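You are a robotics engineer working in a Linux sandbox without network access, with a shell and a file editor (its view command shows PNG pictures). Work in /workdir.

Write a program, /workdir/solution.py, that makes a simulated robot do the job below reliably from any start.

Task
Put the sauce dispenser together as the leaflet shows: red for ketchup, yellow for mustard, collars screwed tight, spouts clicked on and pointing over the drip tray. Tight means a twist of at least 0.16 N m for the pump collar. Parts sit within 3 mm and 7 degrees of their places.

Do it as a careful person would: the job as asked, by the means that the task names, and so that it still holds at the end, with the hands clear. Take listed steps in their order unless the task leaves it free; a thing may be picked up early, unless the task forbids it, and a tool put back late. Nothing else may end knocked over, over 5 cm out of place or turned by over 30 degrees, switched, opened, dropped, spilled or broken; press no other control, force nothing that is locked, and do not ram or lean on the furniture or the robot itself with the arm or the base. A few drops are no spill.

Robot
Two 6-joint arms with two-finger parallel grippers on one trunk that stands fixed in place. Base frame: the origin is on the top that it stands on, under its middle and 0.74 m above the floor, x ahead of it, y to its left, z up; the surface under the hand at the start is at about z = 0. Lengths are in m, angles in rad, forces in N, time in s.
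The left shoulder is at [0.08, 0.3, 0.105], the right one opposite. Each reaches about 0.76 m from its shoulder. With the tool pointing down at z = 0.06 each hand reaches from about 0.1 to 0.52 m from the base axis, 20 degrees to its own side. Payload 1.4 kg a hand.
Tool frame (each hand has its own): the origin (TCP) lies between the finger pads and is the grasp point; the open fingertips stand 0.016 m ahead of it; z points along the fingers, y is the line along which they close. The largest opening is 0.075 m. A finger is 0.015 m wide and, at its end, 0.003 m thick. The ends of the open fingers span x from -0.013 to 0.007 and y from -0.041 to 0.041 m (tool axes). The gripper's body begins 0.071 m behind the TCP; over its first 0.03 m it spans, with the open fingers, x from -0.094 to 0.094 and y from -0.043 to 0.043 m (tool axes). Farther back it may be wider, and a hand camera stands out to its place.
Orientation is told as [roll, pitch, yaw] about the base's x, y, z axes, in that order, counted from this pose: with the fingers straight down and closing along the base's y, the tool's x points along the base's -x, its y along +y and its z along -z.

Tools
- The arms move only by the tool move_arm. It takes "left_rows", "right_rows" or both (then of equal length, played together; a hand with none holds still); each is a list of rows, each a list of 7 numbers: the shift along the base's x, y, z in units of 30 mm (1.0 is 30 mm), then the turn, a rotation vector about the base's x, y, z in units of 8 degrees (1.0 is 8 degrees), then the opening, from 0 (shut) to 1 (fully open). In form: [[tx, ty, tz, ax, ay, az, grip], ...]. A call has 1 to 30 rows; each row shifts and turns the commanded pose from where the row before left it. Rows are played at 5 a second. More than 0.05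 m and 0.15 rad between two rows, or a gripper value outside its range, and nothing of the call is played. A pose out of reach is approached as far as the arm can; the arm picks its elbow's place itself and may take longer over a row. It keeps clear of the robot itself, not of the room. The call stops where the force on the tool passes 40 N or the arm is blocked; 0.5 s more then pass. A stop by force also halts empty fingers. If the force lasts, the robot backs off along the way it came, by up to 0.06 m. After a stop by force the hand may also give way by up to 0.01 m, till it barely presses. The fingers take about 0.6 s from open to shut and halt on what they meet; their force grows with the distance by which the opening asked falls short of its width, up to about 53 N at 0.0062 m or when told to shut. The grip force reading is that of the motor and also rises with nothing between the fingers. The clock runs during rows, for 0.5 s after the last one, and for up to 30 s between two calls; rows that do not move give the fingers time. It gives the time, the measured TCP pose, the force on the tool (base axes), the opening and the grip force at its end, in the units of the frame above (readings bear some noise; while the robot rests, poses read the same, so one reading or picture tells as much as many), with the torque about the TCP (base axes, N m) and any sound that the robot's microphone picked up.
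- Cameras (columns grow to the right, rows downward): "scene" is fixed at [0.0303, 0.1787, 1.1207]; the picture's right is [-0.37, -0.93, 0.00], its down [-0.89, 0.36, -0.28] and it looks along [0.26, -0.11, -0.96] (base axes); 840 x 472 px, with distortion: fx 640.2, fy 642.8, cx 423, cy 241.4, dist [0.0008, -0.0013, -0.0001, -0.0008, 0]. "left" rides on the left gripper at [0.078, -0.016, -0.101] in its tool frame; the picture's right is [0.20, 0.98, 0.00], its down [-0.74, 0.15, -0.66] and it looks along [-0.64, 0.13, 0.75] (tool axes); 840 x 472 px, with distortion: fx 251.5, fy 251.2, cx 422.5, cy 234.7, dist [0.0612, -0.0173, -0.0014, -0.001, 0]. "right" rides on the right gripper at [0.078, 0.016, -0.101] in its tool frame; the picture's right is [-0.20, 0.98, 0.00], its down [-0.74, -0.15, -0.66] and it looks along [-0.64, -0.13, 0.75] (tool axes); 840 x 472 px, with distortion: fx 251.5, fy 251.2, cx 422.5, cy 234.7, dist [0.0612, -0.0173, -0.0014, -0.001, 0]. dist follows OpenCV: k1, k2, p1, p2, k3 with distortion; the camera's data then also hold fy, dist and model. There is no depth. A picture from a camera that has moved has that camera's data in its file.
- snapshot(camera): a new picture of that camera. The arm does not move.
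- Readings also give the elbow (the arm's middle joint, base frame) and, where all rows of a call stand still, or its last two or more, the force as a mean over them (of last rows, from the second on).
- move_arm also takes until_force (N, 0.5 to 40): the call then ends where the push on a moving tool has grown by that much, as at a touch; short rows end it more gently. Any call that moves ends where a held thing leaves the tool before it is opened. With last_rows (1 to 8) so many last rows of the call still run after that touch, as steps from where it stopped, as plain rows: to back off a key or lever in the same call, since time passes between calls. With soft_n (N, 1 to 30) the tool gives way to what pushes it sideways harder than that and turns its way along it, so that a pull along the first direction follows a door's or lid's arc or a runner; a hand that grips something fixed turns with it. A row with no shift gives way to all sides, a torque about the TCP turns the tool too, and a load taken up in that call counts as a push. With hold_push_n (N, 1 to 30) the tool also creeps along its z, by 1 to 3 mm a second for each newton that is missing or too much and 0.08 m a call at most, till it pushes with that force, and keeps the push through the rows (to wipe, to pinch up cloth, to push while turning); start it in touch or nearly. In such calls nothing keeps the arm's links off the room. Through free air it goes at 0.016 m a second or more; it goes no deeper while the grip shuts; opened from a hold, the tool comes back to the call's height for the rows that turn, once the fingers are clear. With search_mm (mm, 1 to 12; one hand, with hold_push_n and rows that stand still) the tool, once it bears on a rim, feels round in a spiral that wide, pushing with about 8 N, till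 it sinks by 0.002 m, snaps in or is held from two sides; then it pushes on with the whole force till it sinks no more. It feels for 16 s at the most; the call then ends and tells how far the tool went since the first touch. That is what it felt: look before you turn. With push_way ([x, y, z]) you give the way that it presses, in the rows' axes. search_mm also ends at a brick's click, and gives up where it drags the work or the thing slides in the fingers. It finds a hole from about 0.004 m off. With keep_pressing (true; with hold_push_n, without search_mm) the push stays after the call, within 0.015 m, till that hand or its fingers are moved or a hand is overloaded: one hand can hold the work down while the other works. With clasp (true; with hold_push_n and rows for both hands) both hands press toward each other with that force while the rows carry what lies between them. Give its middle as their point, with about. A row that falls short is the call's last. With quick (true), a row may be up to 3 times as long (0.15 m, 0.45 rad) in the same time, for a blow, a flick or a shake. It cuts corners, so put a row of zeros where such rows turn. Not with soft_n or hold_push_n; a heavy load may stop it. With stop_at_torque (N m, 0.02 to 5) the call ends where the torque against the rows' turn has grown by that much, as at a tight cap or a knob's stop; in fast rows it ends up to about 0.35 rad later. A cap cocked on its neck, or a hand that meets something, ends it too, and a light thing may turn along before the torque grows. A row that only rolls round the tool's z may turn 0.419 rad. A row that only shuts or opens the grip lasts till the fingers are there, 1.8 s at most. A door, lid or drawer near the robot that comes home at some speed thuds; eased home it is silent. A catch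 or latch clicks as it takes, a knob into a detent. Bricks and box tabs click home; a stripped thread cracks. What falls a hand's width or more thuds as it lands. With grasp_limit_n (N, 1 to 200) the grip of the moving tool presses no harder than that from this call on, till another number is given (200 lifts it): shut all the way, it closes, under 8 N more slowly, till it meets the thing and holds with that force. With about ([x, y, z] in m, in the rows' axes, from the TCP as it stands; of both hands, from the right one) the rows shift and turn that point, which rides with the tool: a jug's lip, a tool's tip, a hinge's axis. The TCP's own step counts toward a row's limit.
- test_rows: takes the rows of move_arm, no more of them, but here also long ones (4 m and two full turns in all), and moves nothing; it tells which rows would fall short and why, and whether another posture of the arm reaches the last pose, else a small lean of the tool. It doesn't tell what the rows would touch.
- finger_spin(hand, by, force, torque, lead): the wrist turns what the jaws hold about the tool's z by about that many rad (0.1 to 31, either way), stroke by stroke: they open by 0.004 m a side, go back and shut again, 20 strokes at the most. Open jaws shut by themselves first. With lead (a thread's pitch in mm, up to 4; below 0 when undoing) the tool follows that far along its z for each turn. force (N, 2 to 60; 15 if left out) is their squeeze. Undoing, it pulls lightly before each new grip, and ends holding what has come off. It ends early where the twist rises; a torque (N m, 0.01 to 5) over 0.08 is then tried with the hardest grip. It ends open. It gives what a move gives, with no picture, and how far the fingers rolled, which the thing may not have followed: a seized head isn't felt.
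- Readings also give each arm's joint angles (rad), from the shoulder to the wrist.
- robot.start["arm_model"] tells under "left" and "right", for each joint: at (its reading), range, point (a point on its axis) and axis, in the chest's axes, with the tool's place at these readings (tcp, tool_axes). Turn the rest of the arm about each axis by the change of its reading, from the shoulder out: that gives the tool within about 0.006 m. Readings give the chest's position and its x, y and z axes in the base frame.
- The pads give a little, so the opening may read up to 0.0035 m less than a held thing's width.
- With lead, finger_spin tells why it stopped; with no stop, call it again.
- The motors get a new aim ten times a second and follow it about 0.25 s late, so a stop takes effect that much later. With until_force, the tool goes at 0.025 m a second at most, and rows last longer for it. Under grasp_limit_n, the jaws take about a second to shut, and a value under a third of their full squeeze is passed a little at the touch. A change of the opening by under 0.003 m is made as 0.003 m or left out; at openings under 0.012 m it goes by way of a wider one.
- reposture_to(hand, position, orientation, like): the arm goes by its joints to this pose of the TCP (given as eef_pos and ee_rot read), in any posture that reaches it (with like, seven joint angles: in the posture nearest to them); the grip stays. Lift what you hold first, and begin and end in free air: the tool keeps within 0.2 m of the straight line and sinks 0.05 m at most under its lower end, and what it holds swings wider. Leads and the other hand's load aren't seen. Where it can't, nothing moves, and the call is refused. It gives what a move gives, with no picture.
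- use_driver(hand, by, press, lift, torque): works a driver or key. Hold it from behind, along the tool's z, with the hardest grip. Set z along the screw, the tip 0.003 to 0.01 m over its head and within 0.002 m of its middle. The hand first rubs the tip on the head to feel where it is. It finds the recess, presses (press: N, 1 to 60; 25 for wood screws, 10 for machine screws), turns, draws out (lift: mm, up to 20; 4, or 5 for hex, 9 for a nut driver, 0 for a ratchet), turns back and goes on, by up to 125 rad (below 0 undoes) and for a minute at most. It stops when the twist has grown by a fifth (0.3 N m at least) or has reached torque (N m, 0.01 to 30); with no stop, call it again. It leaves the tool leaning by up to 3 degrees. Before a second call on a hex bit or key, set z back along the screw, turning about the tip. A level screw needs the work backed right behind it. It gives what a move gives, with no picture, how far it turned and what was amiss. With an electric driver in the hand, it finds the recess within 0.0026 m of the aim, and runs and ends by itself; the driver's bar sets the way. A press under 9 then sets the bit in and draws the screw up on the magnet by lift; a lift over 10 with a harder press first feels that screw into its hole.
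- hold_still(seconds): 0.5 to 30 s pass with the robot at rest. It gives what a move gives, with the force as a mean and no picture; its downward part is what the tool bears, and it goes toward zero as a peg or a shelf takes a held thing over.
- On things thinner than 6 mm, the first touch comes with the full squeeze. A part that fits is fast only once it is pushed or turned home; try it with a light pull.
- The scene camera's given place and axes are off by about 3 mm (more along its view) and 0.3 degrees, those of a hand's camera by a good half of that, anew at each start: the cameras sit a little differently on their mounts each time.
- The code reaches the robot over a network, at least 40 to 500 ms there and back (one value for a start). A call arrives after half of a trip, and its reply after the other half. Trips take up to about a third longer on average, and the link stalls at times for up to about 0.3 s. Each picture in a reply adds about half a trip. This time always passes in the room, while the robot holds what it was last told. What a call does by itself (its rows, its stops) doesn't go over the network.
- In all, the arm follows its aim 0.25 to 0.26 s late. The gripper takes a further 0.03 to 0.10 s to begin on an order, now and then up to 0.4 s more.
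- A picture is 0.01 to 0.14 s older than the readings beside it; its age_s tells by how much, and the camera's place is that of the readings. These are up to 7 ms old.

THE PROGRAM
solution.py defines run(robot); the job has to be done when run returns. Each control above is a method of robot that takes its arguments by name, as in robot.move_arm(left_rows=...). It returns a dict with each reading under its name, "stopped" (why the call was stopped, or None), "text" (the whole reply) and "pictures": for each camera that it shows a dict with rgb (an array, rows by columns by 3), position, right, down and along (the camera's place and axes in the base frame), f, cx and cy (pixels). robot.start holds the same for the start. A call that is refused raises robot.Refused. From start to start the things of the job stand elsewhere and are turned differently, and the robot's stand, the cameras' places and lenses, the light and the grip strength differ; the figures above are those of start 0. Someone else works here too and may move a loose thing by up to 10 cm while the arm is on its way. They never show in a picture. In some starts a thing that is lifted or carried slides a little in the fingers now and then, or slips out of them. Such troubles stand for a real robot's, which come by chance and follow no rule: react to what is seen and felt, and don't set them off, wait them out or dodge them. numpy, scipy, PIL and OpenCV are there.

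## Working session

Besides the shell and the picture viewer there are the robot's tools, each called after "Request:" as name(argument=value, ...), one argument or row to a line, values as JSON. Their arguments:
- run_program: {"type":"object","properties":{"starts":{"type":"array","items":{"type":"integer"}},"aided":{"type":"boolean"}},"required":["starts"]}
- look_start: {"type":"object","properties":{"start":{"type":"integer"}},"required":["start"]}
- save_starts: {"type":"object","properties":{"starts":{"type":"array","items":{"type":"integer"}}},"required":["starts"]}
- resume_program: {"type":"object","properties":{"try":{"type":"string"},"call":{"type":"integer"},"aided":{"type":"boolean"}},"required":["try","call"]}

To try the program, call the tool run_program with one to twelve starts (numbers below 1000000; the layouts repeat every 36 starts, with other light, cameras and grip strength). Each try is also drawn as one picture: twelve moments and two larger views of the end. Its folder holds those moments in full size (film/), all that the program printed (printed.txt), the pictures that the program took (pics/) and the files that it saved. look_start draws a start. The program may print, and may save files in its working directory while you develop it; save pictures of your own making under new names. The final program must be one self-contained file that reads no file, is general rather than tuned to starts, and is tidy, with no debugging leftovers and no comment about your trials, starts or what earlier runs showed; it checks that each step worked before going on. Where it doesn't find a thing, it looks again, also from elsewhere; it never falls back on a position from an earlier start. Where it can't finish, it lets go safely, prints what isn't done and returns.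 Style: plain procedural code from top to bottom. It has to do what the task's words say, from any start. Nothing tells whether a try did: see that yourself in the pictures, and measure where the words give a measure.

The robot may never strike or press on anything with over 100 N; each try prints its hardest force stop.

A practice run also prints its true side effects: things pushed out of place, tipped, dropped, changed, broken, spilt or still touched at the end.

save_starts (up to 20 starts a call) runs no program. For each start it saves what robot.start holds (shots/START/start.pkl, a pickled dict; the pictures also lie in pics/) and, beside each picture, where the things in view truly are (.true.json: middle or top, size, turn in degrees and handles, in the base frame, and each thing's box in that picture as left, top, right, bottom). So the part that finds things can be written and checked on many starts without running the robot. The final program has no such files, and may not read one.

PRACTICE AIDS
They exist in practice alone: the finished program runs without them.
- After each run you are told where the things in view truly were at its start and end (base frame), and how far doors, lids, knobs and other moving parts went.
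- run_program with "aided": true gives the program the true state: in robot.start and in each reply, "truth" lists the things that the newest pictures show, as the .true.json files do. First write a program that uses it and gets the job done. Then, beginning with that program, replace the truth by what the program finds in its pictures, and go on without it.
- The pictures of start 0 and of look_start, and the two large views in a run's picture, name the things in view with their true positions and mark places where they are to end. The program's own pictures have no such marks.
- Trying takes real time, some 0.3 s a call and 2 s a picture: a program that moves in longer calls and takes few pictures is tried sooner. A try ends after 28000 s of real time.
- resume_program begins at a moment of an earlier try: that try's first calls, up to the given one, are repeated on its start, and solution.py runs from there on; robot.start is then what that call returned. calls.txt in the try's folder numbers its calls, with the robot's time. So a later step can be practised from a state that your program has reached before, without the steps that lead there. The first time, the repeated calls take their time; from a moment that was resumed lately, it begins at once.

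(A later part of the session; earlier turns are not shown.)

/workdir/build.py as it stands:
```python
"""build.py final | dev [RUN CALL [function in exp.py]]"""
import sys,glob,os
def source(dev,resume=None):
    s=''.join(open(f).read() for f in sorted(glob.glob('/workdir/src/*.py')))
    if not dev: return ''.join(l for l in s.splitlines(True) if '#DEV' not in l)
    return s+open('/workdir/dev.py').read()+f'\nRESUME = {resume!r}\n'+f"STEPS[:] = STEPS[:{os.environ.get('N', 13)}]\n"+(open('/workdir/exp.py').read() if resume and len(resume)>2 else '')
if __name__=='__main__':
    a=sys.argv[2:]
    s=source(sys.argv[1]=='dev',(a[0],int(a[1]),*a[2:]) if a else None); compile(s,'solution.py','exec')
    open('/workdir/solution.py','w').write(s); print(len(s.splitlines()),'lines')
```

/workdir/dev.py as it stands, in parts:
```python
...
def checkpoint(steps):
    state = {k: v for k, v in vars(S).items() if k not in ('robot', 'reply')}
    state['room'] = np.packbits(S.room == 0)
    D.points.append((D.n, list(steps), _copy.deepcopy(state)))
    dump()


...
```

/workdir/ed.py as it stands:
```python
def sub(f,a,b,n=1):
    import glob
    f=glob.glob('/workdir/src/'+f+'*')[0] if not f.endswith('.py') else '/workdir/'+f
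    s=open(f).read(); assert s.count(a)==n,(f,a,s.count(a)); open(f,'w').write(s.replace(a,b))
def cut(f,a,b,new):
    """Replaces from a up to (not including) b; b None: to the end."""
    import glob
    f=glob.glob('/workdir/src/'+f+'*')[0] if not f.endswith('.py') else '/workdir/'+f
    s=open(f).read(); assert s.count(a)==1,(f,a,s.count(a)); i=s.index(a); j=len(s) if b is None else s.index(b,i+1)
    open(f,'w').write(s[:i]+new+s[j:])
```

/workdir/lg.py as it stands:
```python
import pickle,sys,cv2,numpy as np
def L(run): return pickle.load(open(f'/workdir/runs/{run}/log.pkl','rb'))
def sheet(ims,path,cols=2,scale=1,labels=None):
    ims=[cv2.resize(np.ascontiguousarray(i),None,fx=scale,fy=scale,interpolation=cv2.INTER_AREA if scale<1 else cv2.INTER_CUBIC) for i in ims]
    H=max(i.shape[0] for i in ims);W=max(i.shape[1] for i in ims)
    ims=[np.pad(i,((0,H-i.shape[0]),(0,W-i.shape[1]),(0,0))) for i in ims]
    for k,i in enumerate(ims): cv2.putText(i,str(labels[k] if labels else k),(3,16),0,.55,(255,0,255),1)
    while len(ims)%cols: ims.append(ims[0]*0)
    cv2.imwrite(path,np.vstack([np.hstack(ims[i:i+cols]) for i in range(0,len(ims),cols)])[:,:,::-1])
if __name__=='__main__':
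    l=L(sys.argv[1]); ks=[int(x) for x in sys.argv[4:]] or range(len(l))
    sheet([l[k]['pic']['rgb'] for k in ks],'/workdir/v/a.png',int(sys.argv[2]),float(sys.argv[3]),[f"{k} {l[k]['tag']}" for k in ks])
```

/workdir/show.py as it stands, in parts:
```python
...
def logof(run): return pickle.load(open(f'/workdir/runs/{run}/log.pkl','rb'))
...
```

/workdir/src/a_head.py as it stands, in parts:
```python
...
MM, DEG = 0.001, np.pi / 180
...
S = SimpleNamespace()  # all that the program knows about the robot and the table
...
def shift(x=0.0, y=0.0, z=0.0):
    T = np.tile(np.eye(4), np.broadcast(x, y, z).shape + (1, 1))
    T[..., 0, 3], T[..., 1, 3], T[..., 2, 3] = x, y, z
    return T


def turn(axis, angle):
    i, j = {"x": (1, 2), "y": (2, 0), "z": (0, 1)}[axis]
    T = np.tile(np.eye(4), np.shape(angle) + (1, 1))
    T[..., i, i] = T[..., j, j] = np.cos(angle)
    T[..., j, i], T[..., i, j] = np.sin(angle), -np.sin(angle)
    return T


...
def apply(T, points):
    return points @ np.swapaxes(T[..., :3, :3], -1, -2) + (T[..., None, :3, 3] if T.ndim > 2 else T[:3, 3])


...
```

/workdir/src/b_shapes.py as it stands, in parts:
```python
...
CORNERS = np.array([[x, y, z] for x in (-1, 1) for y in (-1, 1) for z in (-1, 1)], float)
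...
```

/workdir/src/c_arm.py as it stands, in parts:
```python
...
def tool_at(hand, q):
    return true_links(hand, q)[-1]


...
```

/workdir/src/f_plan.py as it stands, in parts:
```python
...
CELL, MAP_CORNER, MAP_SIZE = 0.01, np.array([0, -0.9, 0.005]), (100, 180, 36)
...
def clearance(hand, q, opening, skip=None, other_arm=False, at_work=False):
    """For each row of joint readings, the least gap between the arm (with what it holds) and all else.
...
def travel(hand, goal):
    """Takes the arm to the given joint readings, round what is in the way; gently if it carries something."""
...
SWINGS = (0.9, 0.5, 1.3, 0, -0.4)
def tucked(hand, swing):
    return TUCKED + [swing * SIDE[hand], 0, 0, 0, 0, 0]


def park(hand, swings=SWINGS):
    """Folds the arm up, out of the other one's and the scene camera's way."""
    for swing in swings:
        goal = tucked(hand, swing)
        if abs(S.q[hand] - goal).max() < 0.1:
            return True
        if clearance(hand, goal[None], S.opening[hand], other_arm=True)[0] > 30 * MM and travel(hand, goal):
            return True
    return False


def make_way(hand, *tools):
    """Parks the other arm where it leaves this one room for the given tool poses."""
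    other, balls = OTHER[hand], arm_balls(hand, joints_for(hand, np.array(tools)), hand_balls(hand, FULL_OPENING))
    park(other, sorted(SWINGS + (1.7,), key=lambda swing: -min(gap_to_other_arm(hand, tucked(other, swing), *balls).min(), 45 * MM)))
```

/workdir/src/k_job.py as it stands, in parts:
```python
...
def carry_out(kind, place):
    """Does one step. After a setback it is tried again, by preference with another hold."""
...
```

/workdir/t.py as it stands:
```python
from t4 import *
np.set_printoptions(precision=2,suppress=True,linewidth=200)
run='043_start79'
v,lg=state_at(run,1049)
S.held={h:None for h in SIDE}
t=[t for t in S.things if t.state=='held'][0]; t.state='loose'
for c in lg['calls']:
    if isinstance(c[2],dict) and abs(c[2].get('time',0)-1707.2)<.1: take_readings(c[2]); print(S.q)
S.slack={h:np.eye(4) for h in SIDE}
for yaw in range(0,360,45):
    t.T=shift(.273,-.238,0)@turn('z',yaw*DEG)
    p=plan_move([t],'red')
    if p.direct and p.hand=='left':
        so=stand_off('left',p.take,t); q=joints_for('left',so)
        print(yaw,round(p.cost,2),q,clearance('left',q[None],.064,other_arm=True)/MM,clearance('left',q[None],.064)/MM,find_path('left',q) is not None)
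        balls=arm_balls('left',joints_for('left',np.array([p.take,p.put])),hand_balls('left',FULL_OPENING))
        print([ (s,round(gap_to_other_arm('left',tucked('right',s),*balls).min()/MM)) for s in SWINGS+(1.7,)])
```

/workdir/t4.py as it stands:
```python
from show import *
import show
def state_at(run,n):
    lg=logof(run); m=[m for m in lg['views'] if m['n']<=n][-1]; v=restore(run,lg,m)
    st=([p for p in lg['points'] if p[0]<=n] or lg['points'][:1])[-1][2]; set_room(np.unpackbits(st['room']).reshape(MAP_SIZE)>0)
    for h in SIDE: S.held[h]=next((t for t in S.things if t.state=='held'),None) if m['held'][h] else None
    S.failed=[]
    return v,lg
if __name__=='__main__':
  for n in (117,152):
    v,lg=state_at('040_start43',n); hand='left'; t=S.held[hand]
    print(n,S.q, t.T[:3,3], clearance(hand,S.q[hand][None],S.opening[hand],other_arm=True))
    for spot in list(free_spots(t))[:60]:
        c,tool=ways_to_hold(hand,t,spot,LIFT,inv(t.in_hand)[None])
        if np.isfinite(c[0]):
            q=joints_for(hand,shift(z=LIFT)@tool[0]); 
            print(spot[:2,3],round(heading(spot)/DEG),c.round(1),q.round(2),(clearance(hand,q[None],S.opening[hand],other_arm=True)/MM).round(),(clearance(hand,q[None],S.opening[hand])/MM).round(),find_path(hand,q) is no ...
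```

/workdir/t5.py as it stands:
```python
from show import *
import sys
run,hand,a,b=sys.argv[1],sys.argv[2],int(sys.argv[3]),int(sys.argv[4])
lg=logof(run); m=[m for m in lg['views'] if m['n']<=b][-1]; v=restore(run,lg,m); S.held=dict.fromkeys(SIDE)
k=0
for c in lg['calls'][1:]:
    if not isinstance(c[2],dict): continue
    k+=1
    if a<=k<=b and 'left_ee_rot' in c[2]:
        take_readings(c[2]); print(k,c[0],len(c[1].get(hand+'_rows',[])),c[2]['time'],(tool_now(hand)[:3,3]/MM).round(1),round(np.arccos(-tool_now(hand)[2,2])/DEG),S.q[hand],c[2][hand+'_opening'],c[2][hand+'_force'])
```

```bash
cd /workdir && cat > e.py <<'EOF'
from ed import *
cut('f_', '''    for swing in swings:
        goal = tucked(hand, swing)''', '''def make_way''', '''    for swing in swings:
        for goal in tucked(hand, swing) - [np.zeros(6), [0, 0, 0, 0.7, 0, 0]]:  # the latter holds the hand over tall things
            if abs(S.q[hand] - goal).max() < 0.1:
                return True
            if clearance(hand, goal[None], S.opening[hand], other_arm=True)[0] > 30 * MM and travel(hand, goal):
                return True
    return False


''')
EOF
python3 e.py; cat >> t.py <<'EOF'
for s in SWINGS:
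    g=tucked('right',s)-[np.zeros(6),[0,0,0,.7,0,0]]
    print(s,clearance('right',g,.064,other_arm=True)/MM,tool_at('right',g)[:,:3,3])
EOF
python3 t.py | tail -10; cat > exp.py <<'EOF'


def few(steps, n=2):
    for _ in range(n):
        if carry_out(*steps[0]):
            steps.pop(0)
            checkpoint(steps)
    print('left', len(steps))


def one(steps):
    few(steps, 1)
EOF
python3 build.py dev
```

```text
0.9 [ 1.94 13.43] [[ 0.18 -0.44  0.29]
 [ 0.23 -0.5   0.44]]
0.5 [16.06 52.83] [[ 0.22 -0.38  0.29]
 [ 0.29 -0.42  0.44]]
1.3 [ 9.93 24.31] [[ 0.12 -0.47  0.29]
 [ 0.14 -0.55  0.44]]
0 [60. 60.] [[ 0.24 -0.3   0.29]
 [ 0.32 -0.3   0.44]]
-0.4 [60. 60.] [[ 0.22 -0.23  0.29]
 [ 0.3  -0.2   0.44]]
2713 lines
```

Request:
run_program(
  starts=[70,71,72,73,74,77,78,80,81],
  aided=true,
)

```text
start 70: the program ran to its end; ended at 1450 s after 879 calls; force stops 0; side effects: sw blue thing0 was pushed out of place; sw ball rest was pushed out of place; picture: runs/044_start70/film.png
truly, at the start (base frame, m): sauce dispenser middle [0.256, 0.42, 0.052], turned -91.0 degrees; drip tray middle [0.38, 0.706, 0.011], turned 29.0 degrees; pump barrel middle [0.21, 0.739, 0.049], turned 154.0 degrees; valve ball middle [0.135, 0.165, 0.01], turned 154.0 degrees; pump spring middle [0.107, 0.459, 0.02], turned 108.0 degrees; pump plunger middle [0.349, -0.001, 0.04], turned 2.0 degrees; pump barrel middle [0.398, 0.344, 0.049], turned 50.0 degrees; valve ball middle [0.253, 0.115, 0.01], turned 60.0 degrees; pump spring middle [0.194, 0.204, 0.02], turned -116.0 degrees; pump plunger middle [0.212, 0.586, 0.04], turned 87.0 degrees; pump collar middle [0.405, 0.474, 0.02], turned 155.0 degrees; pump spout middle [0.183, 0.657, 0.015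], turned 95.0 degrees; pump collar middle [0.34, 0.224, 0.02], turned -175.0 degrees; pump spout middle [0.111, 0.053, 0.015], turned -45.0 degrees; leaflet middle [0.571, 0.34, 0.133], turned -89.0 degrees; ball rest middle [0.38, 0.09, 0.007], turned -90.0 degrees
truly, at the end (base frame, m): sauce dispenser middle [0.255, 0.42, 0.052], turned -91.0 degrees; drip tray middle [0.204, 0.422, 0.015], turned 88.0 degrees; pump barrel middle [0.285, 0.359, 0.078], turned 99.0 degrees; pump plunger middle [0.12, -0.254, 0.011], turned 26.0 degrees; pump spring middle [0.284, 0.359, 0.075], turned -100.0 degrees; pump plunger middle [0.212, 0.586, 0.04], turned 87.0 degrees; pump collar middle [0.405, 0.474, 0.02], turned 155.0 degrees; pump spout middle [0.183, 0.657, 0.015], turned 95.0 degrees; pump collar middle [0.34, 0.224, 0.02], turned -175.0 degrees; pump spout middle [0.111, 0.053, 0.015], turned -45.0 degrees; leaflet middle [0.505, -0.075, 0.133], turned -77.0 degrees; ball rest middle [0.211, -0.01, 0.007], turned -109.0 degrees
Setback: the hand can't get to the tray
Setback: the tray won't go into its recess
Setback: the tray is no longer where it was
Setback: the ball is no longer where it was
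Setback: the plunger has been moved
Setback: no hand can reach the plunger
Setback: no hand can reach the plunger
Setback: the plunger is no longer where it was
Setback: no free way for the arm
Setback: no free way for the arm
Setback: no free way for the arm
Setback: no free way for the arm
Setback: no free way for the arm
Setback: no free way for the arm
Not done: plunger (red), plunger (yellow), collar (red), collar (yellow), spout (red), spout (yellow)

start 71: the program ran to its end; ended at 1458 s after 959 calls; force stops 0; side effects: none; picture: runs/044_start71/film.png
truly, at the start (base frame, m): sauce dispenser middle [0.374, 0.132, 0.052], turned -50.0 degrees; drip tray middle [0.553, 0.165, 0.011], turned -91.0 degrees; pump barrel middle [0.292, 0.515, 0.049], turned -45.0 degrees; valve ball middle [0.479, -0.2, 0.024], turned -3.0 degrees; pump spring middle [0.196, 0.205, 0.02], turned -134.0 degrees; pump plunger middle [0.206, -0.103, 0.04], turned -172.0 degrees; pump barrel middle [0.402, -0.089, 0.049], turned -76.0 degrees; valve ball middle [0.531, -0.137, 0.01], turned -78.0 degrees; pump spring middle [0.545, -0.032, 0.02], turned 166.0 degrees; pump plunger middle [0.612, 0.44, 0.04], turned 168.0 degrees; pump collar middle [0.414, 0.477, 0.02], turned -91.0 degrees; pump spout middle [0.385, 0.354, 0.015], turned -18.0 degrees; pump collar middle [0.443, -0.283, 0.02], turned -60.0 degrees; pump spout middle [0.304, -0.183, 0.015], turned -105.0 degrees; ball rest middle [0.471, -0.157, 0.007], turned -89.0 degrees; leaflet middle [0.71, 0.104, 0.133], turned -94.0 degrees
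truly, at the end (base frame, m): sauce dispenser middle [0.374, 0.132, 0.052], turned -50.0 degrees; drip tray middle [0.333, 0.099, 0.015], turned -50.0 degrees; pump plunger middle [0.36, 0.198, 0.135], turned -128.0 degrees; pump plunger middle [0.437, 0.105, 0.135], turned 127.0 degrees; pump collar middle [0.36, 0.198, 0.112], turned -143.0 degrees; pump spout middle [0.334, 0.175, 0.178], turned -49.0 degrees; pump collar middle [0.436, 0.106, 0.112], turned -19.0 degrees; pump spout middle [0.41, 0.082, 0.178], turned -49.0 degrees
Setback: the collar can't be seen on its neck
The dispenser is put together.

start 72: the program ran to its end; ended at 1546 s after 879 calls; force stops 0; side effects: none; picture: runs/044_start72/film.png
truly, at the start (base frame, m): sauce dispenser middle [0.396, 0.134, 0.052], turned 85.0 degrees; drip tray middle [0.473, 0.344, 0.011], turned -3.0 degrees; pump barrel middle [0.54, 0.259, 0.049], turned -147.0 degrees; valve ball middle [0.519, 0.075, 0.01], turned -111.0 degrees; pump spring middle [0.258, 0.087, 0.02], turned -92.0 degrees; pump plunger middle [0.524, -0.046, 0.04], turned 95.0 degrees; pump barrel middle [0.305, -0.194, 0.049], turned 51.0 degrees; valve ball middle [0.395, -0.306, 0.01], turned -9.0 degrees; pump spring middle [0.187, -0.01, 0.02], turned 145.0 degrees; pump plunger middle [0.517, 0.028, 0.04], turned 177.0 degrees; pump collar middle [0.331, 0.485, 0.02], turned -11.0 degrees; pump spout middle [0.174, 0.399, 0.015], turned 13.0 degrees; pump collar middle [0.388, -0.233, 0.02], turned -86.0 degrees; pump spout middle [0.507, -0.301, 0.015], turned 32.0 degrees; ball rest middle [0.48, -0.16, 0.007], turned -90.0 degrees; leaflet middle [0.695, 0.19, 0.133], turned -91.0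 degrees
truly, at the end (base frame, m): sauce dispenser middle [0.396, 0.134, 0.052], turned 85.0 degrees; drip tray middle [0.447, 0.128, 0.015], turned -95.0 degrees; pump plunger middle [0.36, 0.077, 0.135], turned 110.0 degrees; pump plunger middle [0.369, 0.197, 0.135], turned -140.0 degrees; pump collar middle [0.36, 0.077, 0.112], turned -81.0 degrees; pump spout middle [0.395, 0.074, 0.178], turned 86.0 degrees; pump collar middle [0.37, 0.196, 0.112], turned -45.0 degrees; pump spout middle [0.405, 0.194, 0.178], turned 86.0 degrees
The dispenser is put together.

start 73: the program ran to its end; ended at 3456 s after 1565 calls; force stops 0; side effects: none; picture: runs/044_start73/film.png
truly, at the start (base frame, m): sauce dispenser middle [0.203, -0.05, 0.052], turned 3.0 degrees; drip tray middle [0.489, 0.21, 0.011], turned -96.0 degrees; pump barrel middle [0.4, -0.025, 0.049], turned -90.0 degrees; valve ball middle [0.473, -0.127, 0.01], turned 130.0 degrees; pump spring middle [0.21, 0.142, 0.02], turned -147.0 degrees; pump plunger middle [0.318, -0.433, 0.04], turned -14.0 degrees; pump barrel middle [0.484, 0.025, 0.049], turned 82.0 degrees; valve ball middle [0.392, -0.307, 0.01], turned 149.0 degrees; pump spring middle [0.513, -0.06, 0.02], turned 76.0 degrees; pump plunger middle [0.413, 0.087, 0.04], turned -171.0 degrees; pump collar middle [0.173, 0.383, 0.02], turned 145.0 degrees; pump spout middle [0.335, 0.185, 0.015], turned 62.0 degrees; pump collar middle [0.395, -0.125, 0.02], turned 44.0 degrees; pump spout middle [0.198, -0.236, 0.015], turned -32.0 degrees; ball rest middle [0.43, -0.31, 0.007], turned -90.0 degrees; leaflet middle [0.658, -0.066, 0.133], turned -91.0 degrees
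truly, at the end (base frame, m): sauce dispenser middle [0.203, -0.05, 0.052], turned 3.0 degrees; drip tray middle [0.204, -0.102, 0.015], turned 4.0 degrees; pump plunger middle [0.26, -0.016, 0.136], turned 151.0 degrees; pump collar middle [0.261, -0.015, 0.112], turned -113.0 degrees; pump spout middle [0.144, -0.057, 0.178], turned 3.0 degrees; pump collar middle [0.142, -0.022, 0.112], turned 107.0 degrees; pump spout middle [0.26, -0.055, 0.172], turned 1.0 degrees; ball rest middle [0.43, -0.31, 0.007], turned -90.0 degrees
Setback: the spout is no longer where it was
Setback: no hand can reach the spout
Setback: the spout doesn't click on
Setback: no room to set the spout down
Setback: no hand can reach the spout
Setback: the spout has been moved
Setback: the spout is no longer where it was
Setback: the spout is no longer where it was
Setback: the spout is no longer where it was
Setback: the spout is no longer where it was
Setback: the spout is no longer where it was
Not done: spout (yellow)

start 74: the program ran to its end; ended at 1253 s after 852 calls; force stops 0; side effects: none; picture: runs/044_start74/film.png
truly, at the start (base frame, m): sauce dispenser middle [0.273, 0.333, 0.052], turned -92.0 degrees; drip tray middle [0.326, 0.67, 0.011], turned 89.0 degrees; pump barrel middle [0.428, 0.368, 0.049], turned 97.0 degrees; valve ball middle [0.385, -0.064, 0.01], turned 117.0 degrees; pump spring middle [0.29, 0.519, 0.02], turned -116.0 degrees; pump plunger middle [0.146, 0.418, 0.04], turned 174.0 degrees; pump barrel middle [0.47, -0.003, 0.049], turned -79.0 degrees; valve ball middle [0.28, 0.135, 0.01], turned -170.0 degrees; pump spring middle [0.402, 0.237, 0.02], turned 176.0 degrees; pump plunger middle [0.371, 0.514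, 0.04], turned -26.0 degrees; pump collar middle [0.025, 0.561, 0.02], turned 24.0 degrees; pump spout middle [0.091, 0.704, 0.015], turned -69.0 degrees; pump collar middle [0.313, -0.066, 0.02], turned 34.0 degrees; pump spout middle [0.073, 0.146, 0.015], turned -114.0 degrees; leaflet middle [0.623, 0.328, 0.133], turned -90.0 degrees; yellow mustard refill middle [0.63, -0.3, 0.13], turned -85.0 degrees
truly, at the end (base frame, m): sauce dispenser middle [0.273, 0.333, 0.052], turned -92.0 degrees; drip tray middle [0.222, 0.335, 0.015], turned 88.0 degrees; pump plunger middle [0.306, 0.392, 0.135], turned 108.0 degrees; pump plunger middle [0.302, 0.272, 0.135], turned -45.0 degrees; pump collar middle [0.306, 0.392, 0.112], turned -68.0 degrees; pump spout middle [0.271, 0.394, 0.178], turned -93.0 degrees; pump collar middle [0.303, 0.272, 0.112], turned 82.0 degrees; pump spout middle [0.265, 0.272, 0.177], turned -90.0 degrees
The dispenser is put together.

start 77: the program ran to its end; ended at 1522 s after 864 calls; force stops 0; side effects: none; picture: runs/044_start77/film.png
truly, at the start (base frame, m): sauce dispenser middle [0.375, 0.015, 0.052], turned -89.0 degrees; drip tray middle [0.485, 0.363, 0.011], turned -168.0 degrees; pump barrel middle [0.249, 0.229, 0.049], turned -66.0 degrees; valve ball middle [0.475, -0.147, 0.01], turned -148.0 degrees; pump spring middle [0.481, 0.272, 0.02], turned -44.0 degrees; pump plunger middle [0.267, -0.263, 0.04], turned 170.0 degrees; pump barrel middle [0.38, -0.176, 0.049], turned 31.0 degrees; valve ball middle [0.527, 0.049, 0.01], turned -119.0 degrees; pump spring middle [0.252, -0.039, 0.02], turned -98.0 degrees; pump plunger middle [0.172, 0.153, 0.04], turned -47.0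 degrees; pump collar middle [0.424, 0.198, 0.02], turned -176.0 degrees; pump spout middle [0.519, 0.131, 0.015], turned 2.0 degrees; pump collar middle [0.277, -0.397, 0.02], turned -173.0 degrees; pump spout middle [0.523, -0.033, 0.015], turned 0.0 degrees; ball rest middle [0.48, -0.26, 0.007], turned -90.0 degrees; leaflet middle [0.686, 0.05, 0.133], turned -86.0 degrees
truly, at the end (base frame, m): sauce dispenser middle [0.375, 0.015, 0.052], turned -89.0 degrees; drip tray middle [0.324, 0.012, 0.015], turned 92.0 degrees; pump plunger middle [0.405, 0.076, 0.135], turned -112.0 degrees; pump plunger middle [0.407, -0.044, 0.135], turned -79.0 degrees; pump collar middle [0.405, 0.076, 0.112], turned -163.0 degrees; pump spout middle [0.37, 0.074, 0.178], turned -87.0 degrees; pump collar middle [0.408, -0.044, 0.112], turned -77.0 degrees; pump spout middle [0.372, -0.046, 0.178], turned -87.0 degrees
The dispenser is put together.

start 78: the program ran to its end; ended at 1733 s after 1050 calls; force stops 0; side effects: none; picture: runs/044_start78/film.png
truly, at the start (base frame, m): sauce dispenser middle [0.246, 0.048, 0.052], turned -173.0 degrees; drip tray middle [0.407, 0.357, 0.011], turned -90.0 degrees; pump barrel middle [0.289, 0.331, 0.049], turned 150.0 degrees; valve ball middle [0.476, -0.208, 0.01], turned -18.0 degrees; pump spring middle [0.5, 0.231, 0.02], turned -82.0 degrees; pump plunger middle [0.521, -0.065, 0.04], turned -33.0 degrees; pump barrel middle [0.444, 0.125, 0.049], turned -75.0 degrees; valve ball middle [0.488, -0.163, 0.01], turned -6.0 degrees; pump spring middle [0.195, -0.115, 0.02], turned 40.0 degrees; pump plunger middle [0.146, 0.209, 0.04], turned -164.0 degrees; pump spout middle [0.287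, 0.248, 0.015], turned -99.0 degrees; pump collar middle [0.344, -0.093, 0.02], turned -175.0 degrees; pump spout middle [0.313, -0.322, 0.015], turned -44.0 degrees; ball rest middle [0.43, -0.21, 0.007], turned -90.0 degrees; leaflet middle [0.659, 0.154, 0.133], turned -92.0 degrees; yellow mustard refill middle [0.68, -0.55, 0.13], turned -85.0 degrees
truly, at the end (base frame, m): sauce dispenser middle [0.246, 0.048, 0.052], turned -174.0 degrees; drip tray middle [0.24, 0.1, 0.015], turned -173.0 degrees; pump plunger middle [0.309, 0.024, 0.135], turned -17.0 degrees; pump plunger middle [0.19, 0.01, 0.135], turned 159.0 degrees; pump collar middle [0.309, 0.023, 0.112], turned -137.0 degrees; pump spout middle [0.305, 0.059, 0.178], turned -173.0 degrees; pump collar middle [0.19, 0.01, 0.112], turned -169.0 degrees; pump spout middle [0.185, 0.045, 0.178], turned -173.0 degrees
Setback: the spout can't be lined up
Setback: the spout slipped out of the fingers
The dispenser is put together.

start 80: the program ran to its end; ended at 1647 s after 931 calls; force stops 0; side effects: none; picture: runs/044_start80/film.png
truly, at the start (base frame, m): sauce dispenser middle [0.288, 0.055, 0.052], turned 176.0 degrees; drip tray middle [0.59, 0.48, 0.011], turned -167.0 degrees; pump barrel middle [0.524, 0.17, 0.049], turned 18.0 degrees; valve ball middle [0.319, -0.265, 0.01], turned 60.0 degrees; pump spring middle [0.331, 0.403, 0.02], turned -91.0 degrees; pump plunger middle [0.561, -0.066, 0.04], turned -101.0 degrees; pump barrel middle [0.388, -0.242, 0.049], turned -22.0 degrees; valve ball middle [0.483, -0.279, 0.01], turned -173.0 degrees; pump spring middle [0.201, -0.08, 0.02], turned -140.0 degrees; pump plunger middle [0.469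, 0.228, 0.04], turned 178.0 degrees; pump collar middle [0.246, 0.393, 0.02], turned -24.0 degrees; pump spout middle [0.166, 0.222, 0.015], turned 6.0 degrees; pump collar middle [0.384, -0.136, 0.02], turned -5.0 degrees; pump spout middle [0.489, 0.019, 0.015], turned 53.0 degrees; ball rest middle [0.48, -0.16, 0.007], turned -90.0 degrees; leaflet middle [0.703, 0.171, 0.133], turned -90.0 degrees
truly, at the end (base frame, m): sauce dispenser middle [0.288, 0.055, 0.052], turned 176.0 degrees; drip tray middle [0.292, 0.106, 0.015], turned 175.0 degrees; pump plunger middle [0.346, 0.019, 0.135], turned -77.0 degrees; pump plunger middle [0.226, 0.027, 0.135], turned 131.0 degrees; pump collar middle [0.346, 0.019, 0.112], turned -131.0 degrees; pump spout middle [0.349, 0.054, 0.178], turned 175.0 degrees; pump collar middle [0.226, 0.027, 0.112], turned 34.0 degrees; pump spout middle [0.229, 0.062, 0.178], turned 175.0 degrees
Setback: no free way for the arm
The dispenser is put together.

start 81: the program ran to its end; ended at 1491 s after 875 calls; force stops 0; side effects: none; picture: runs/044_start81/film.png
truly, at the start (base frame, m): sauce dispenser middle [0.344, 0.056, 0.052], turned 14.0 degrees; drip tray middle [0.566, 0.318, 0.011], turned -75.0 degrees; pump barrel middle [0.15, 0.141, 0.049], turned -152.0 degrees; valve ball middle [0.33, -0.265, 0.01], turned 40.0 degrees; pump spring middle [0.36, 0.223, 0.02], turned 6.0 degrees; pump plunger middle [0.45, -0.177, 0.04], turned -121.0 degrees; pump barrel middle [0.526, 0.085, 0.049], turned -111.0 degrees; valve ball middle [0.263, -0.237, 0.01], turned -92.0 degrees; pump spring middle [0.504, 0.019, 0.02], turned -3.0 degrees; pump plunger middle [0.266, 0.311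, 0.04], turned 129.0 degrees; pump collar middle [0.441, 0.283, 0.02], turned 165.0 degrees; pump spout middle [0.274, 0.416, 0.015], turned -173.0 degrees; pump collar middle [0.531, -0.103, 0.02], turned 55.0 degrees; pump spout middle [0.281, -0.155, 0.015], turned 27.0 degrees; ball rest middle [0.48, -0.26, 0.007], turned -90.0 degrees; leaflet middle [0.699, -0.022, 0.133], turned -88.0 degrees
truly, at the end (base frame, m): sauce dispenser middle [0.344, 0.056, 0.052], turned 14.0 degrees; drip tray middle [0.358, 0.006, 0.015], turned 13.0 degrees; pump plunger middle [0.278, 0.072, 0.135], turned -78.0 degrees; pump plunger middle [0.394, 0.101, 0.135], turned 52.0 degrees; pump collar middle [0.278, 0.072, 0.112], turned 109.0 degrees; pump spout middle [0.286, 0.038, 0.178], turned 14.0 degrees; pump collar middle [0.394, 0.101, 0.112], turned 88.0 degrees; pump spout middle [0.402, 0.066, 0.178], turned 13.0 degrees
The dispenser is put together.
```

```bash
cd /workdir && grep -n "PICK\|DONE\|SETBACK\|NOTE\|MAP\|DRAG" runs/044_start70/dbg.txt | cut -c1-170 | head -60; python3 - <<'EOF'
from show import *
lg=logof('044_start70')
last=None
for m in lg['views']:
    t=[(x['name'][:7],x['centre'][:2]) for x in m['truth'] or [] if x['name'] in('leaflet','ball rest')]
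    if t and t!=last: print(m['n'],m['tag'],t); last=t
EOF
```

```text
20:[14 20s] MAP [('rest', None)] missing []
38:[30 57s] MAP [] missing []
45:[64 127s] MAP [] missing []
46:[65 127s] PICK tray left 4.05 tilt 12 12 at [0.382 0.708] to [ 0.2 -0.   0. ] 
56:[96 194s] PICK tray left 1.68 tilt 3 3 at [ 0.202 -0.008] to [0.204 0.424 0.005] 
57:[98 196s]   NOTE move_arm None the left forearm leant on something, up to 4 N
64:[126 229s] SETBACK the hand can't get to the tray
65:[129 232s] PICK tray left 3.67 tilt 3 3 at [ 0.2   -0.009] to [0.204 0.424 0.005] 
124:[300 452s] SETBACK the tray won't go into its recess
130:[379 602s] PICK tray left 3.74 tilt 3 3 at [0.394 0.083] to [0.204 0.424 0.005] 
133:[383 610s] SETBACK the tray is no longer where it was
136:[412 650s] PICK tray left 6.28 tilt 3 3 at [ 0.437 -0.006] to [0.204 0.424 0.005] 
161:[468 735s] DONE tray front
164:[487 765s] PICK barrel left 1.06 tilt 21 21 at [0.398 0.346] to [0.289 0.482 0.031] 
175:[519 810s] DONE barrel red
176:[520 810s] PICK barrel left 1.21 tilt 24 24 at [0.212 0.743] to [0.286 0.362 0.031] 
186:[557 858s] DONE barrel yellow
187:[558 858s] PICK ball left 1.12 tilt 6 21 at [0.252 0.117] to [0.289 0.482 0.133] 
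195:[584 898s] DONE ball red
196:[585 898s] PICK ball left 1.14 tilt 0 21 at [0.134 0.168] to [0.286 0.362 0.132] 
200:[596 912s] SETBACK the ball is no longer where it was
202:[654 1019s] PICK ball left 1.2 tilt 6 18 at [0.133 0.169] to [0.286 0.362 0.132] 
210:[683 1066s] DONE ball yellow
211:[684 1066s] PICK spring left 1.2 tilt 12 12 at [0.107 0.463] to [0.289 0.482 0.108] 
221:[713 1104s] DONE spring red
222:[714 1104s] PICK spring left 1.19 tilt 12 12 at [0.193 0.207] to [0.286 0.362 0.108] 
232:[745 1144s] DONE spring yellow
233:[746 1144s] PICK plunger right 6.68 tilt 38 60 at [ 0.114 -0.292] to [0.24 0.12 0.  ] lying
237:[751 1165s] SETBACK the plunger has been moved
238:[753 1167s] SETBACK no hand can reach the plunger
240:[781 1215s] SETBACK no hand can reach the plunger
242:[801 1244s] PICK plunger right 8.36 tilt 6 6 at [ 0.127 -0.229] to [ 0.16 -0.12  0.  ] 
247:[811 1268s] SETBACK the plunger is no longer where it was
249:[867 1376s] PICK plunger right 6.96 tilt 39 57 at [ 0.134 -0.227] to [ 0.32 -0.    0.  ] lying
250:[869 1392s] SETBACK no free way for the arm
251:[870 1392s] PICK plunger right 8.01 tilt 39 57 at [ 0.134 -0.227] to [ 0.28 -0.08  0.  ] lying
252:[871 1403s] SETBACK no free way for the arm
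253:[872 1403s] PICK plunger right 9.02 tilt 39 57 at [ 0.134 -0.227] to [0.24 0.12 0.  ] lying
254:[873 1415s] SETBACK no free way for the arm
255:[874 1415s] PICK plunger right 10.21 tilt 39 57 at [ 0.134 -0.227] to [ 0.32 -0.16  0.  ] lying
256:[875 1427s] SETBACK no free way for the arm
257:[876 1427s] PICK plunger right 11.26 tilt 39 57 at [ 0.134 -0.227] to [0.24 0.12 0.  ] lying
258:[877 1438s] SETBACK no free way for the arm
259:[878 1438s] PICK plunger right 12.42 tilt 39 57 at [ 0.134 -0.227] to [ 0.28 -0.08  0.  ] lying
260:[879 1450s] SETBACK no free way for the arm
9 scene [('ball re', [0.38, 0.09]), ('leaflet', [0.571, 0.34])]
69 loose [('leaflet', [0.571, 0.34])]
99 loose [('ball re', [0.209, -0.011]), ('leaflet', [0.369, -0.268])]
132 loose [('ball re', [0.209, -0.01]), ('leaflet', [0.369, -0.268])]
153 held [('ball re', [0.211, -0.01]), ('leaflet', [0.369, -0.268])]
157 high [('leaflet', [0.369, -0.268]), ('ball re', [0.211, -0.01])]
329 again [('ball re', [0.211, -0.01]), ('leaflet', [0.369, -0.268])]
347 around [('leaflet', [0.369, -0.268]), ('ball re', [0.211, -0.01])]
352 around [('ball re', [0.211, -0.01]), ('leaflet', [0.369, -0.268])]
362 around [('leaflet', [0.369, -0.268])]
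367 around [('ball re', [0.211, -0.01]), ('leaflet', [0.369, -0.268])]
372 around [('leaflet', [0.369, -0.268])]
377 around [('ball re', [0.211, -0.01]), ('leaflet', [0.369, -0.268])]
389 scene [('leaflet', [0.369, -0.268]), ('ball re', [0.211, -0.01])]
397 again [('ball re', [0.211, -0.01]), ('leaflet', [0.369, -0.268])]
426 high [('leaflet', [0.369, -0.268]), ('ball re', [0.211, -0.01])]
481 again [('leaflet', [0.403, -0.295]), ('ball re', [0.211, -0.01])]
491 loose [('ball re', [0.211, -0.01]), ('leaflet', [0.505, -0.075])]
537 high [('ball re', [0.211, -0.01])]
561 loose [('ball re', [0.211, -0.01]), ('leaflet', [0.505, -0.075])]
606 scene [('leaflet', [0.505, -0.075]), ('ball re', [0.211, -0.01])]
611 again [('ball re', [0.211, -0.01]), ('leaflet', [0.505, -0.075])]
642 around [('ball re', [0.211, -0.01])]
658 loose [('ball re', [0.211, -0.01]), ('leaflet', [0.505, -0.075])]
674 high [('ball re', [0.211, -0.01])]
717 loose [('ball re', [0.211, -0.01]), ('leaflet', [0.505, -0.075])]
726 high [('ball re', [0.211, -0.01])]
751 loose [('ball re', [0.211, -0.01]), ('leaflet', [0.505, -0.075])]
790 scene [('leaflet', [0.505, -0.075]), ('ball re', [0.211, -0.01])]
795 again [('ball re', [0.211, -0.01]), ('leaflet', [0.505, -0.075])]
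821 scene [('leaflet', [0.505, -0.075]), ('ball re', [0.211, -0.01])]
826 again [('ball re', [0.211, -0.01]), ('leaflet', [0.505, -0.075])]
850 around [('leaflet', [0.505, -0.075]), ('ball re', [0.211, -0.01])]
855 around [('ball re', [0.211, -0.01]), ('leaflet', [0.505, -0.075])]
860 around [('leaflet', [0.505, -0.075]), ('ball re', [0.211, -0.01])]
865 around [('ball re', [0.211, -0.01]), ('leaflet', [0.505, -0.075])]
```

View /workdir/runs/044_start70/film.png

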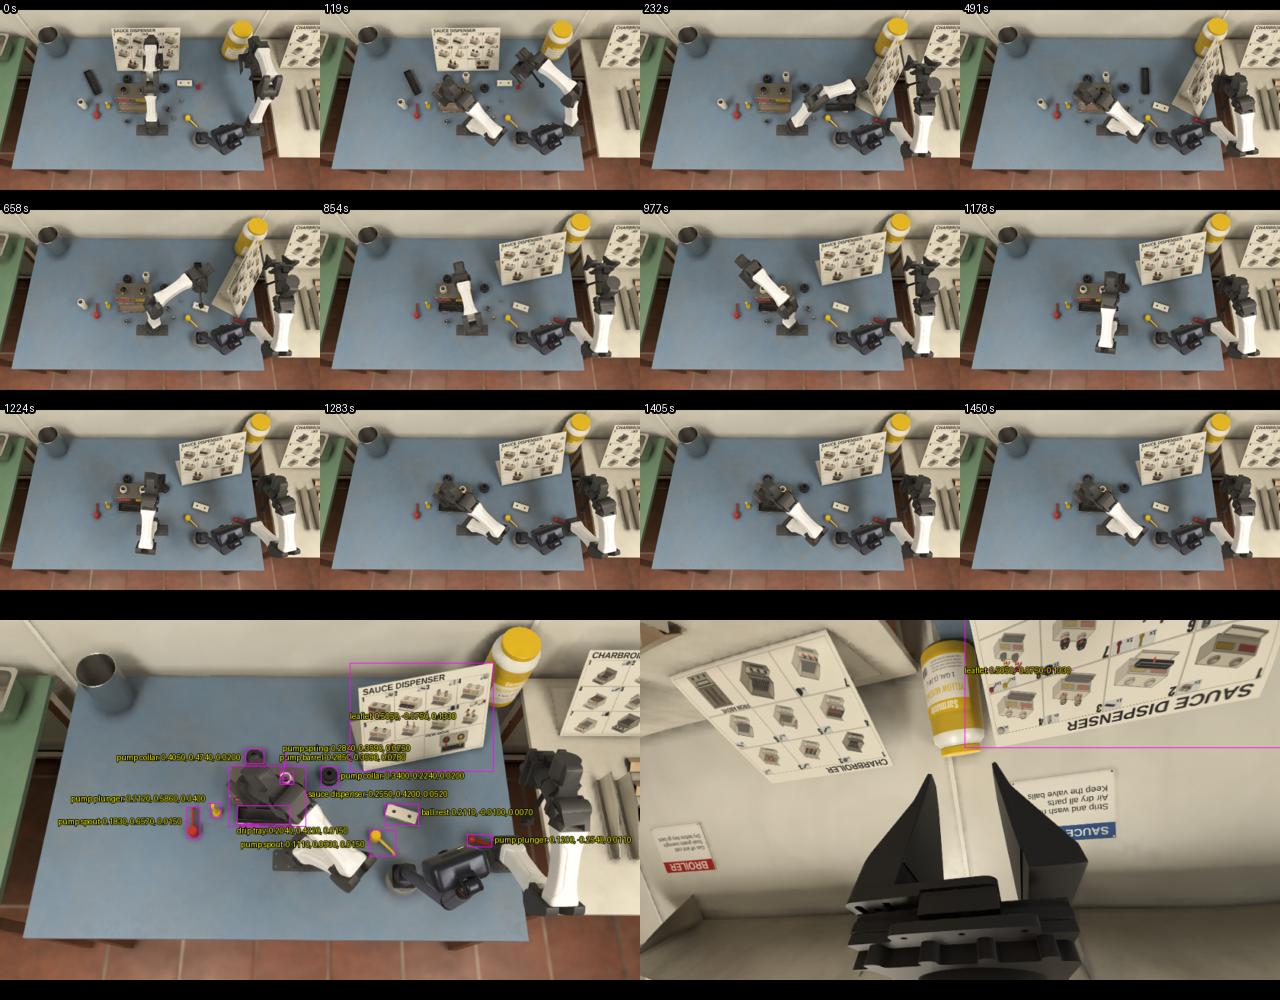

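```bash
cd /workdir && sed -n 46,57p runs/044_start70/dbg.txt | cut -c1-170; python3 t5.py 044_start70 left 76 96 | cut -c1-170; cat > t.py <<'EOF'
from t4 import *
import sys
ims=[]
runs=sys.argv[1:]
for run in runs:
    lg=logof(run); st=lg['points'][0][2]; room=np.unpackbits(st['room']).reshape(MAP_SIZE)>0
    h=(room*np.arange(1,37)).max(2)
    im=cv2.applyColorMap((h*7).astype(np.uint8),cv2.COLORMAP_JET)[::-1,::-1,::-1].copy(); im=cv2.resize(im,None,fx=4,fy=4,interpolation=0)
    seen={}
    for m in lg['views'][::-1]:
        for t in m['truth'] or []: 
            if t['name'] in('leaflet','yellow mustard refill','utensil crock'): seen[t['name']]=t
    for t in seen.values():
        T=shift(*t['centre'])@turn('z',t['yaw']*DEG); p=apply(T,CORNERS[[0,2,6,4]]*np.array(t['size'])/2)
        u=np.c_[(0.9-p[:,1])*400,(1-p[:,0])*400].astype(np.int32); cv2.polylines(im,[u],True,(255,255,255),1)
    ims.append(im)
    if len(runs)<3: print(seen)
sheet(ims,'/workdir/v/a.png',2 if len(runs)<5 else 3,1 if len(runs)<5 else .6,runs)
EOF
python3 t.py 044_start70 044_start74
```

```text
[65 127s] PICK tray left 4.05 tilt 12 12 at [0.382 0.708] to [ 0.2 -0.   0. ] 
[69 152s]   loose tray -0.17 0.69 [-1.472  0.572 -0.   ] err [0.2 2.2 1.2 0.1]
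[72 155s]   loose tray 0.41 0.64 [ 0.295 -0.258  0.   ] err [0.5 1.9 1.3 0.2]
[75 159s]   miss [-1.43   0.724  1.111]
[78 162s]     slid? 0.57 0.66 [ 1.083  0.377  0.421  0.141 -1.351 -0.524]
[78 162s]   lifted 2.2 held 0.46 0.57 [-0.031  0.316 -0.624  0.648 -0.379 -0.36 ] err [ 0.3  4.1  1.2 -0.8]
[81 176s]     refit tray [0.42 0.67 0.6  0.54 0.49 0.63 0.58 0.69]
[81 176s]     slid? 0.31 0.69 [-1.498  4.188 -5.253  9.893  1.878 -0.185]
[93 191s]   set down [43.3, 43.0] [ 0.201 -0.008  0.019]
[96 194s]   lost rest None 0.0 0.77 [0.379 0.092]
[96 194s] PICK tray left 1.68 tilt 3 3 at [ 0.202 -0.008] to [0.204 0.424 0.005] 
[98 196s]   NOTE move_arm None the left forearm leant on something, up to 4 N
76 move_arm 2 160.2 [366.6 672.3  26.2] 12 [ 0.87   0.827  1.02   1.057 -0.036 -0.407] 0.0022 [-1.9, -1.3, 0.4]
77 move_arm 5 161.9 [366.  671.1  61.9] 12 [ 0.87   0.825  0.881  1.197 -0.037 -0.405] 0.0022 [0.7, 0.3, 0.5]
79 move_arm 30 169.7 [485.1 236.5 149.3] 22 [-0.218  0.386  1.262  1.055  0.057 -0.378] 0.0022 [5.0, 4.8, 2.2]
80 move_arm 30 176.3 [174.6  31.3  66.8] 11 [-1.242  0.092  1.935  0.881  0.011 -0.353] 0.0019 [-1.0, 1.3, -0.3]
82 reposture_to 0 177.6 [174.1  31.   66.9] 11 [-1.244  0.093  1.934  0.882  0.011 -0.354] 0.0019 [0.5, 1.1, 0.2]
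83 move_arm 7 179.7 [177.9  24.9  45.5] 22 [-1.21  -0.018  2.156  0.589 -0.048 -0.377] 0.0019 [0.0, -0.8, 2.9]
84 move_arm 3 180.9 [177.2  24.4  45.2] 22 [-1.213 -0.016  2.155  0.589 -0.047 -0.376] 0.0019 [0.6, 0.9, 2.3]
85 move_arm 3 182.2 [177.2  24.4  45.3] 22 [-1.213 -0.017  2.156  0.588 -0.047 -0.376] 0.0019 [0.8, 0.3, 2.5]
86 move_arm 3 183.4 [177.5  24.5  45.3] 22 [-1.212 -0.017  2.156  0.588 -0.048 -0.377] 0.0019 [0.3, -1.1, 3.1]
87 reposture_to 0 184.3 [177.6  24.3  45.5] 22 [-1.211 -0.017  2.156  0.587 -0.049 -0.377] 0.0019 [0.0, -0.1, 1.0]
88 move_arm 3 185.6 [177.7  24.4  44.9] 22 [-1.211 -0.017  2.158  0.584 -0.048 -0.376] 0.0019 [-0.1, -0.2, 3.1]
89 move_arm 3 186.8 [177.3  24.2  44.9] 22 [-1.213 -0.017  2.158  0.584 -0.048 -0.376] 0.0019 [1.1, 0.8, 2.0]
90 move_arm 3 188.1 [177.8  24.4  44.9] 22 [-1.211 -0.017  2.158  0.584 -0.048 -0.376] 0.0019 [0.7, 1.0, 3.0]
91 move_arm 2 189.1 [177.5  24.   44.7] 22 [-1.212 -0.016  2.158  0.583 -0.049 -0.377] 0.0019 [-0.9, 3.0, 3.0]
92 move_arm 2 190.2 [177.6  23.8  44.4] 22 [-1.212 -0.014  2.158  0.582 -0.049 -0.377] 0.0019 [0.0, 3.8, 4.7]
93 move_arm 1 191.0 [178.1  23.9  45.2] 22 [-1.211 -0.017  2.158  0.582 -0.048 -0.378] 0.0019 [-0.4, -0.8, 0.5]
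94 move_arm 2 192.3 [178.4  23.9  45.3] 22 [-1.21  -0.017  2.157  0.582 -0.048 -0.377] 0.0221 [1.3, -0.2, 0.0]
95 move_arm 6 194.2 [175.2  42.5  84. ] 22 [-1.195 -0.124  2.097  0.753 -0.054 -0.388] 0.0221 [-0.1, 0.3, -1.2]
{'leaflet': {'name': 'leaflet', 'centre': [0.571, 0.34, 0.133], 'size': [0.42, 0.193, 0.265], 'yaw': -89.0, 'tilt': 0, 'foot_top_z': [0.0, 0.265]}, 'utensil crock': {'name': 'utensil crock', 'centre': [0.64, 0.98, 0.085], 'size': [0.132, 0.126, 0.17], 'yaw': -94.0, 'tilt': 0, 'foot_top_z': [0.0, 0.17]}}
{'leaflet': {'name': 'leaflet', 'centre': [0.623, 0.328, 0.133], 'size': [0.42, 0.193, 0.265], 'yaw': -90.0, 'tilt': 0, 'foot_top_z': [0.0, 0.265]}, 'yellow mustard refill': {'name': 'yellow mustard refill', 'centre': [0.63, -0.3, 0.13], 'size': [0.15, 0.146, 0.26], 'yaw': -85.0, 'tilt': 0, 'foot_top_z': [0.0, 0.26]}, 'utensil crock': {'name': 'utensil crock', 'centre': [0.64, 0.93, 0.085], 'size': [0.132, 0.126, 0.17], 'yaw': -94.0, 'tilt': 0, 'foot_top_z': [0.0, 0.17]}}
```

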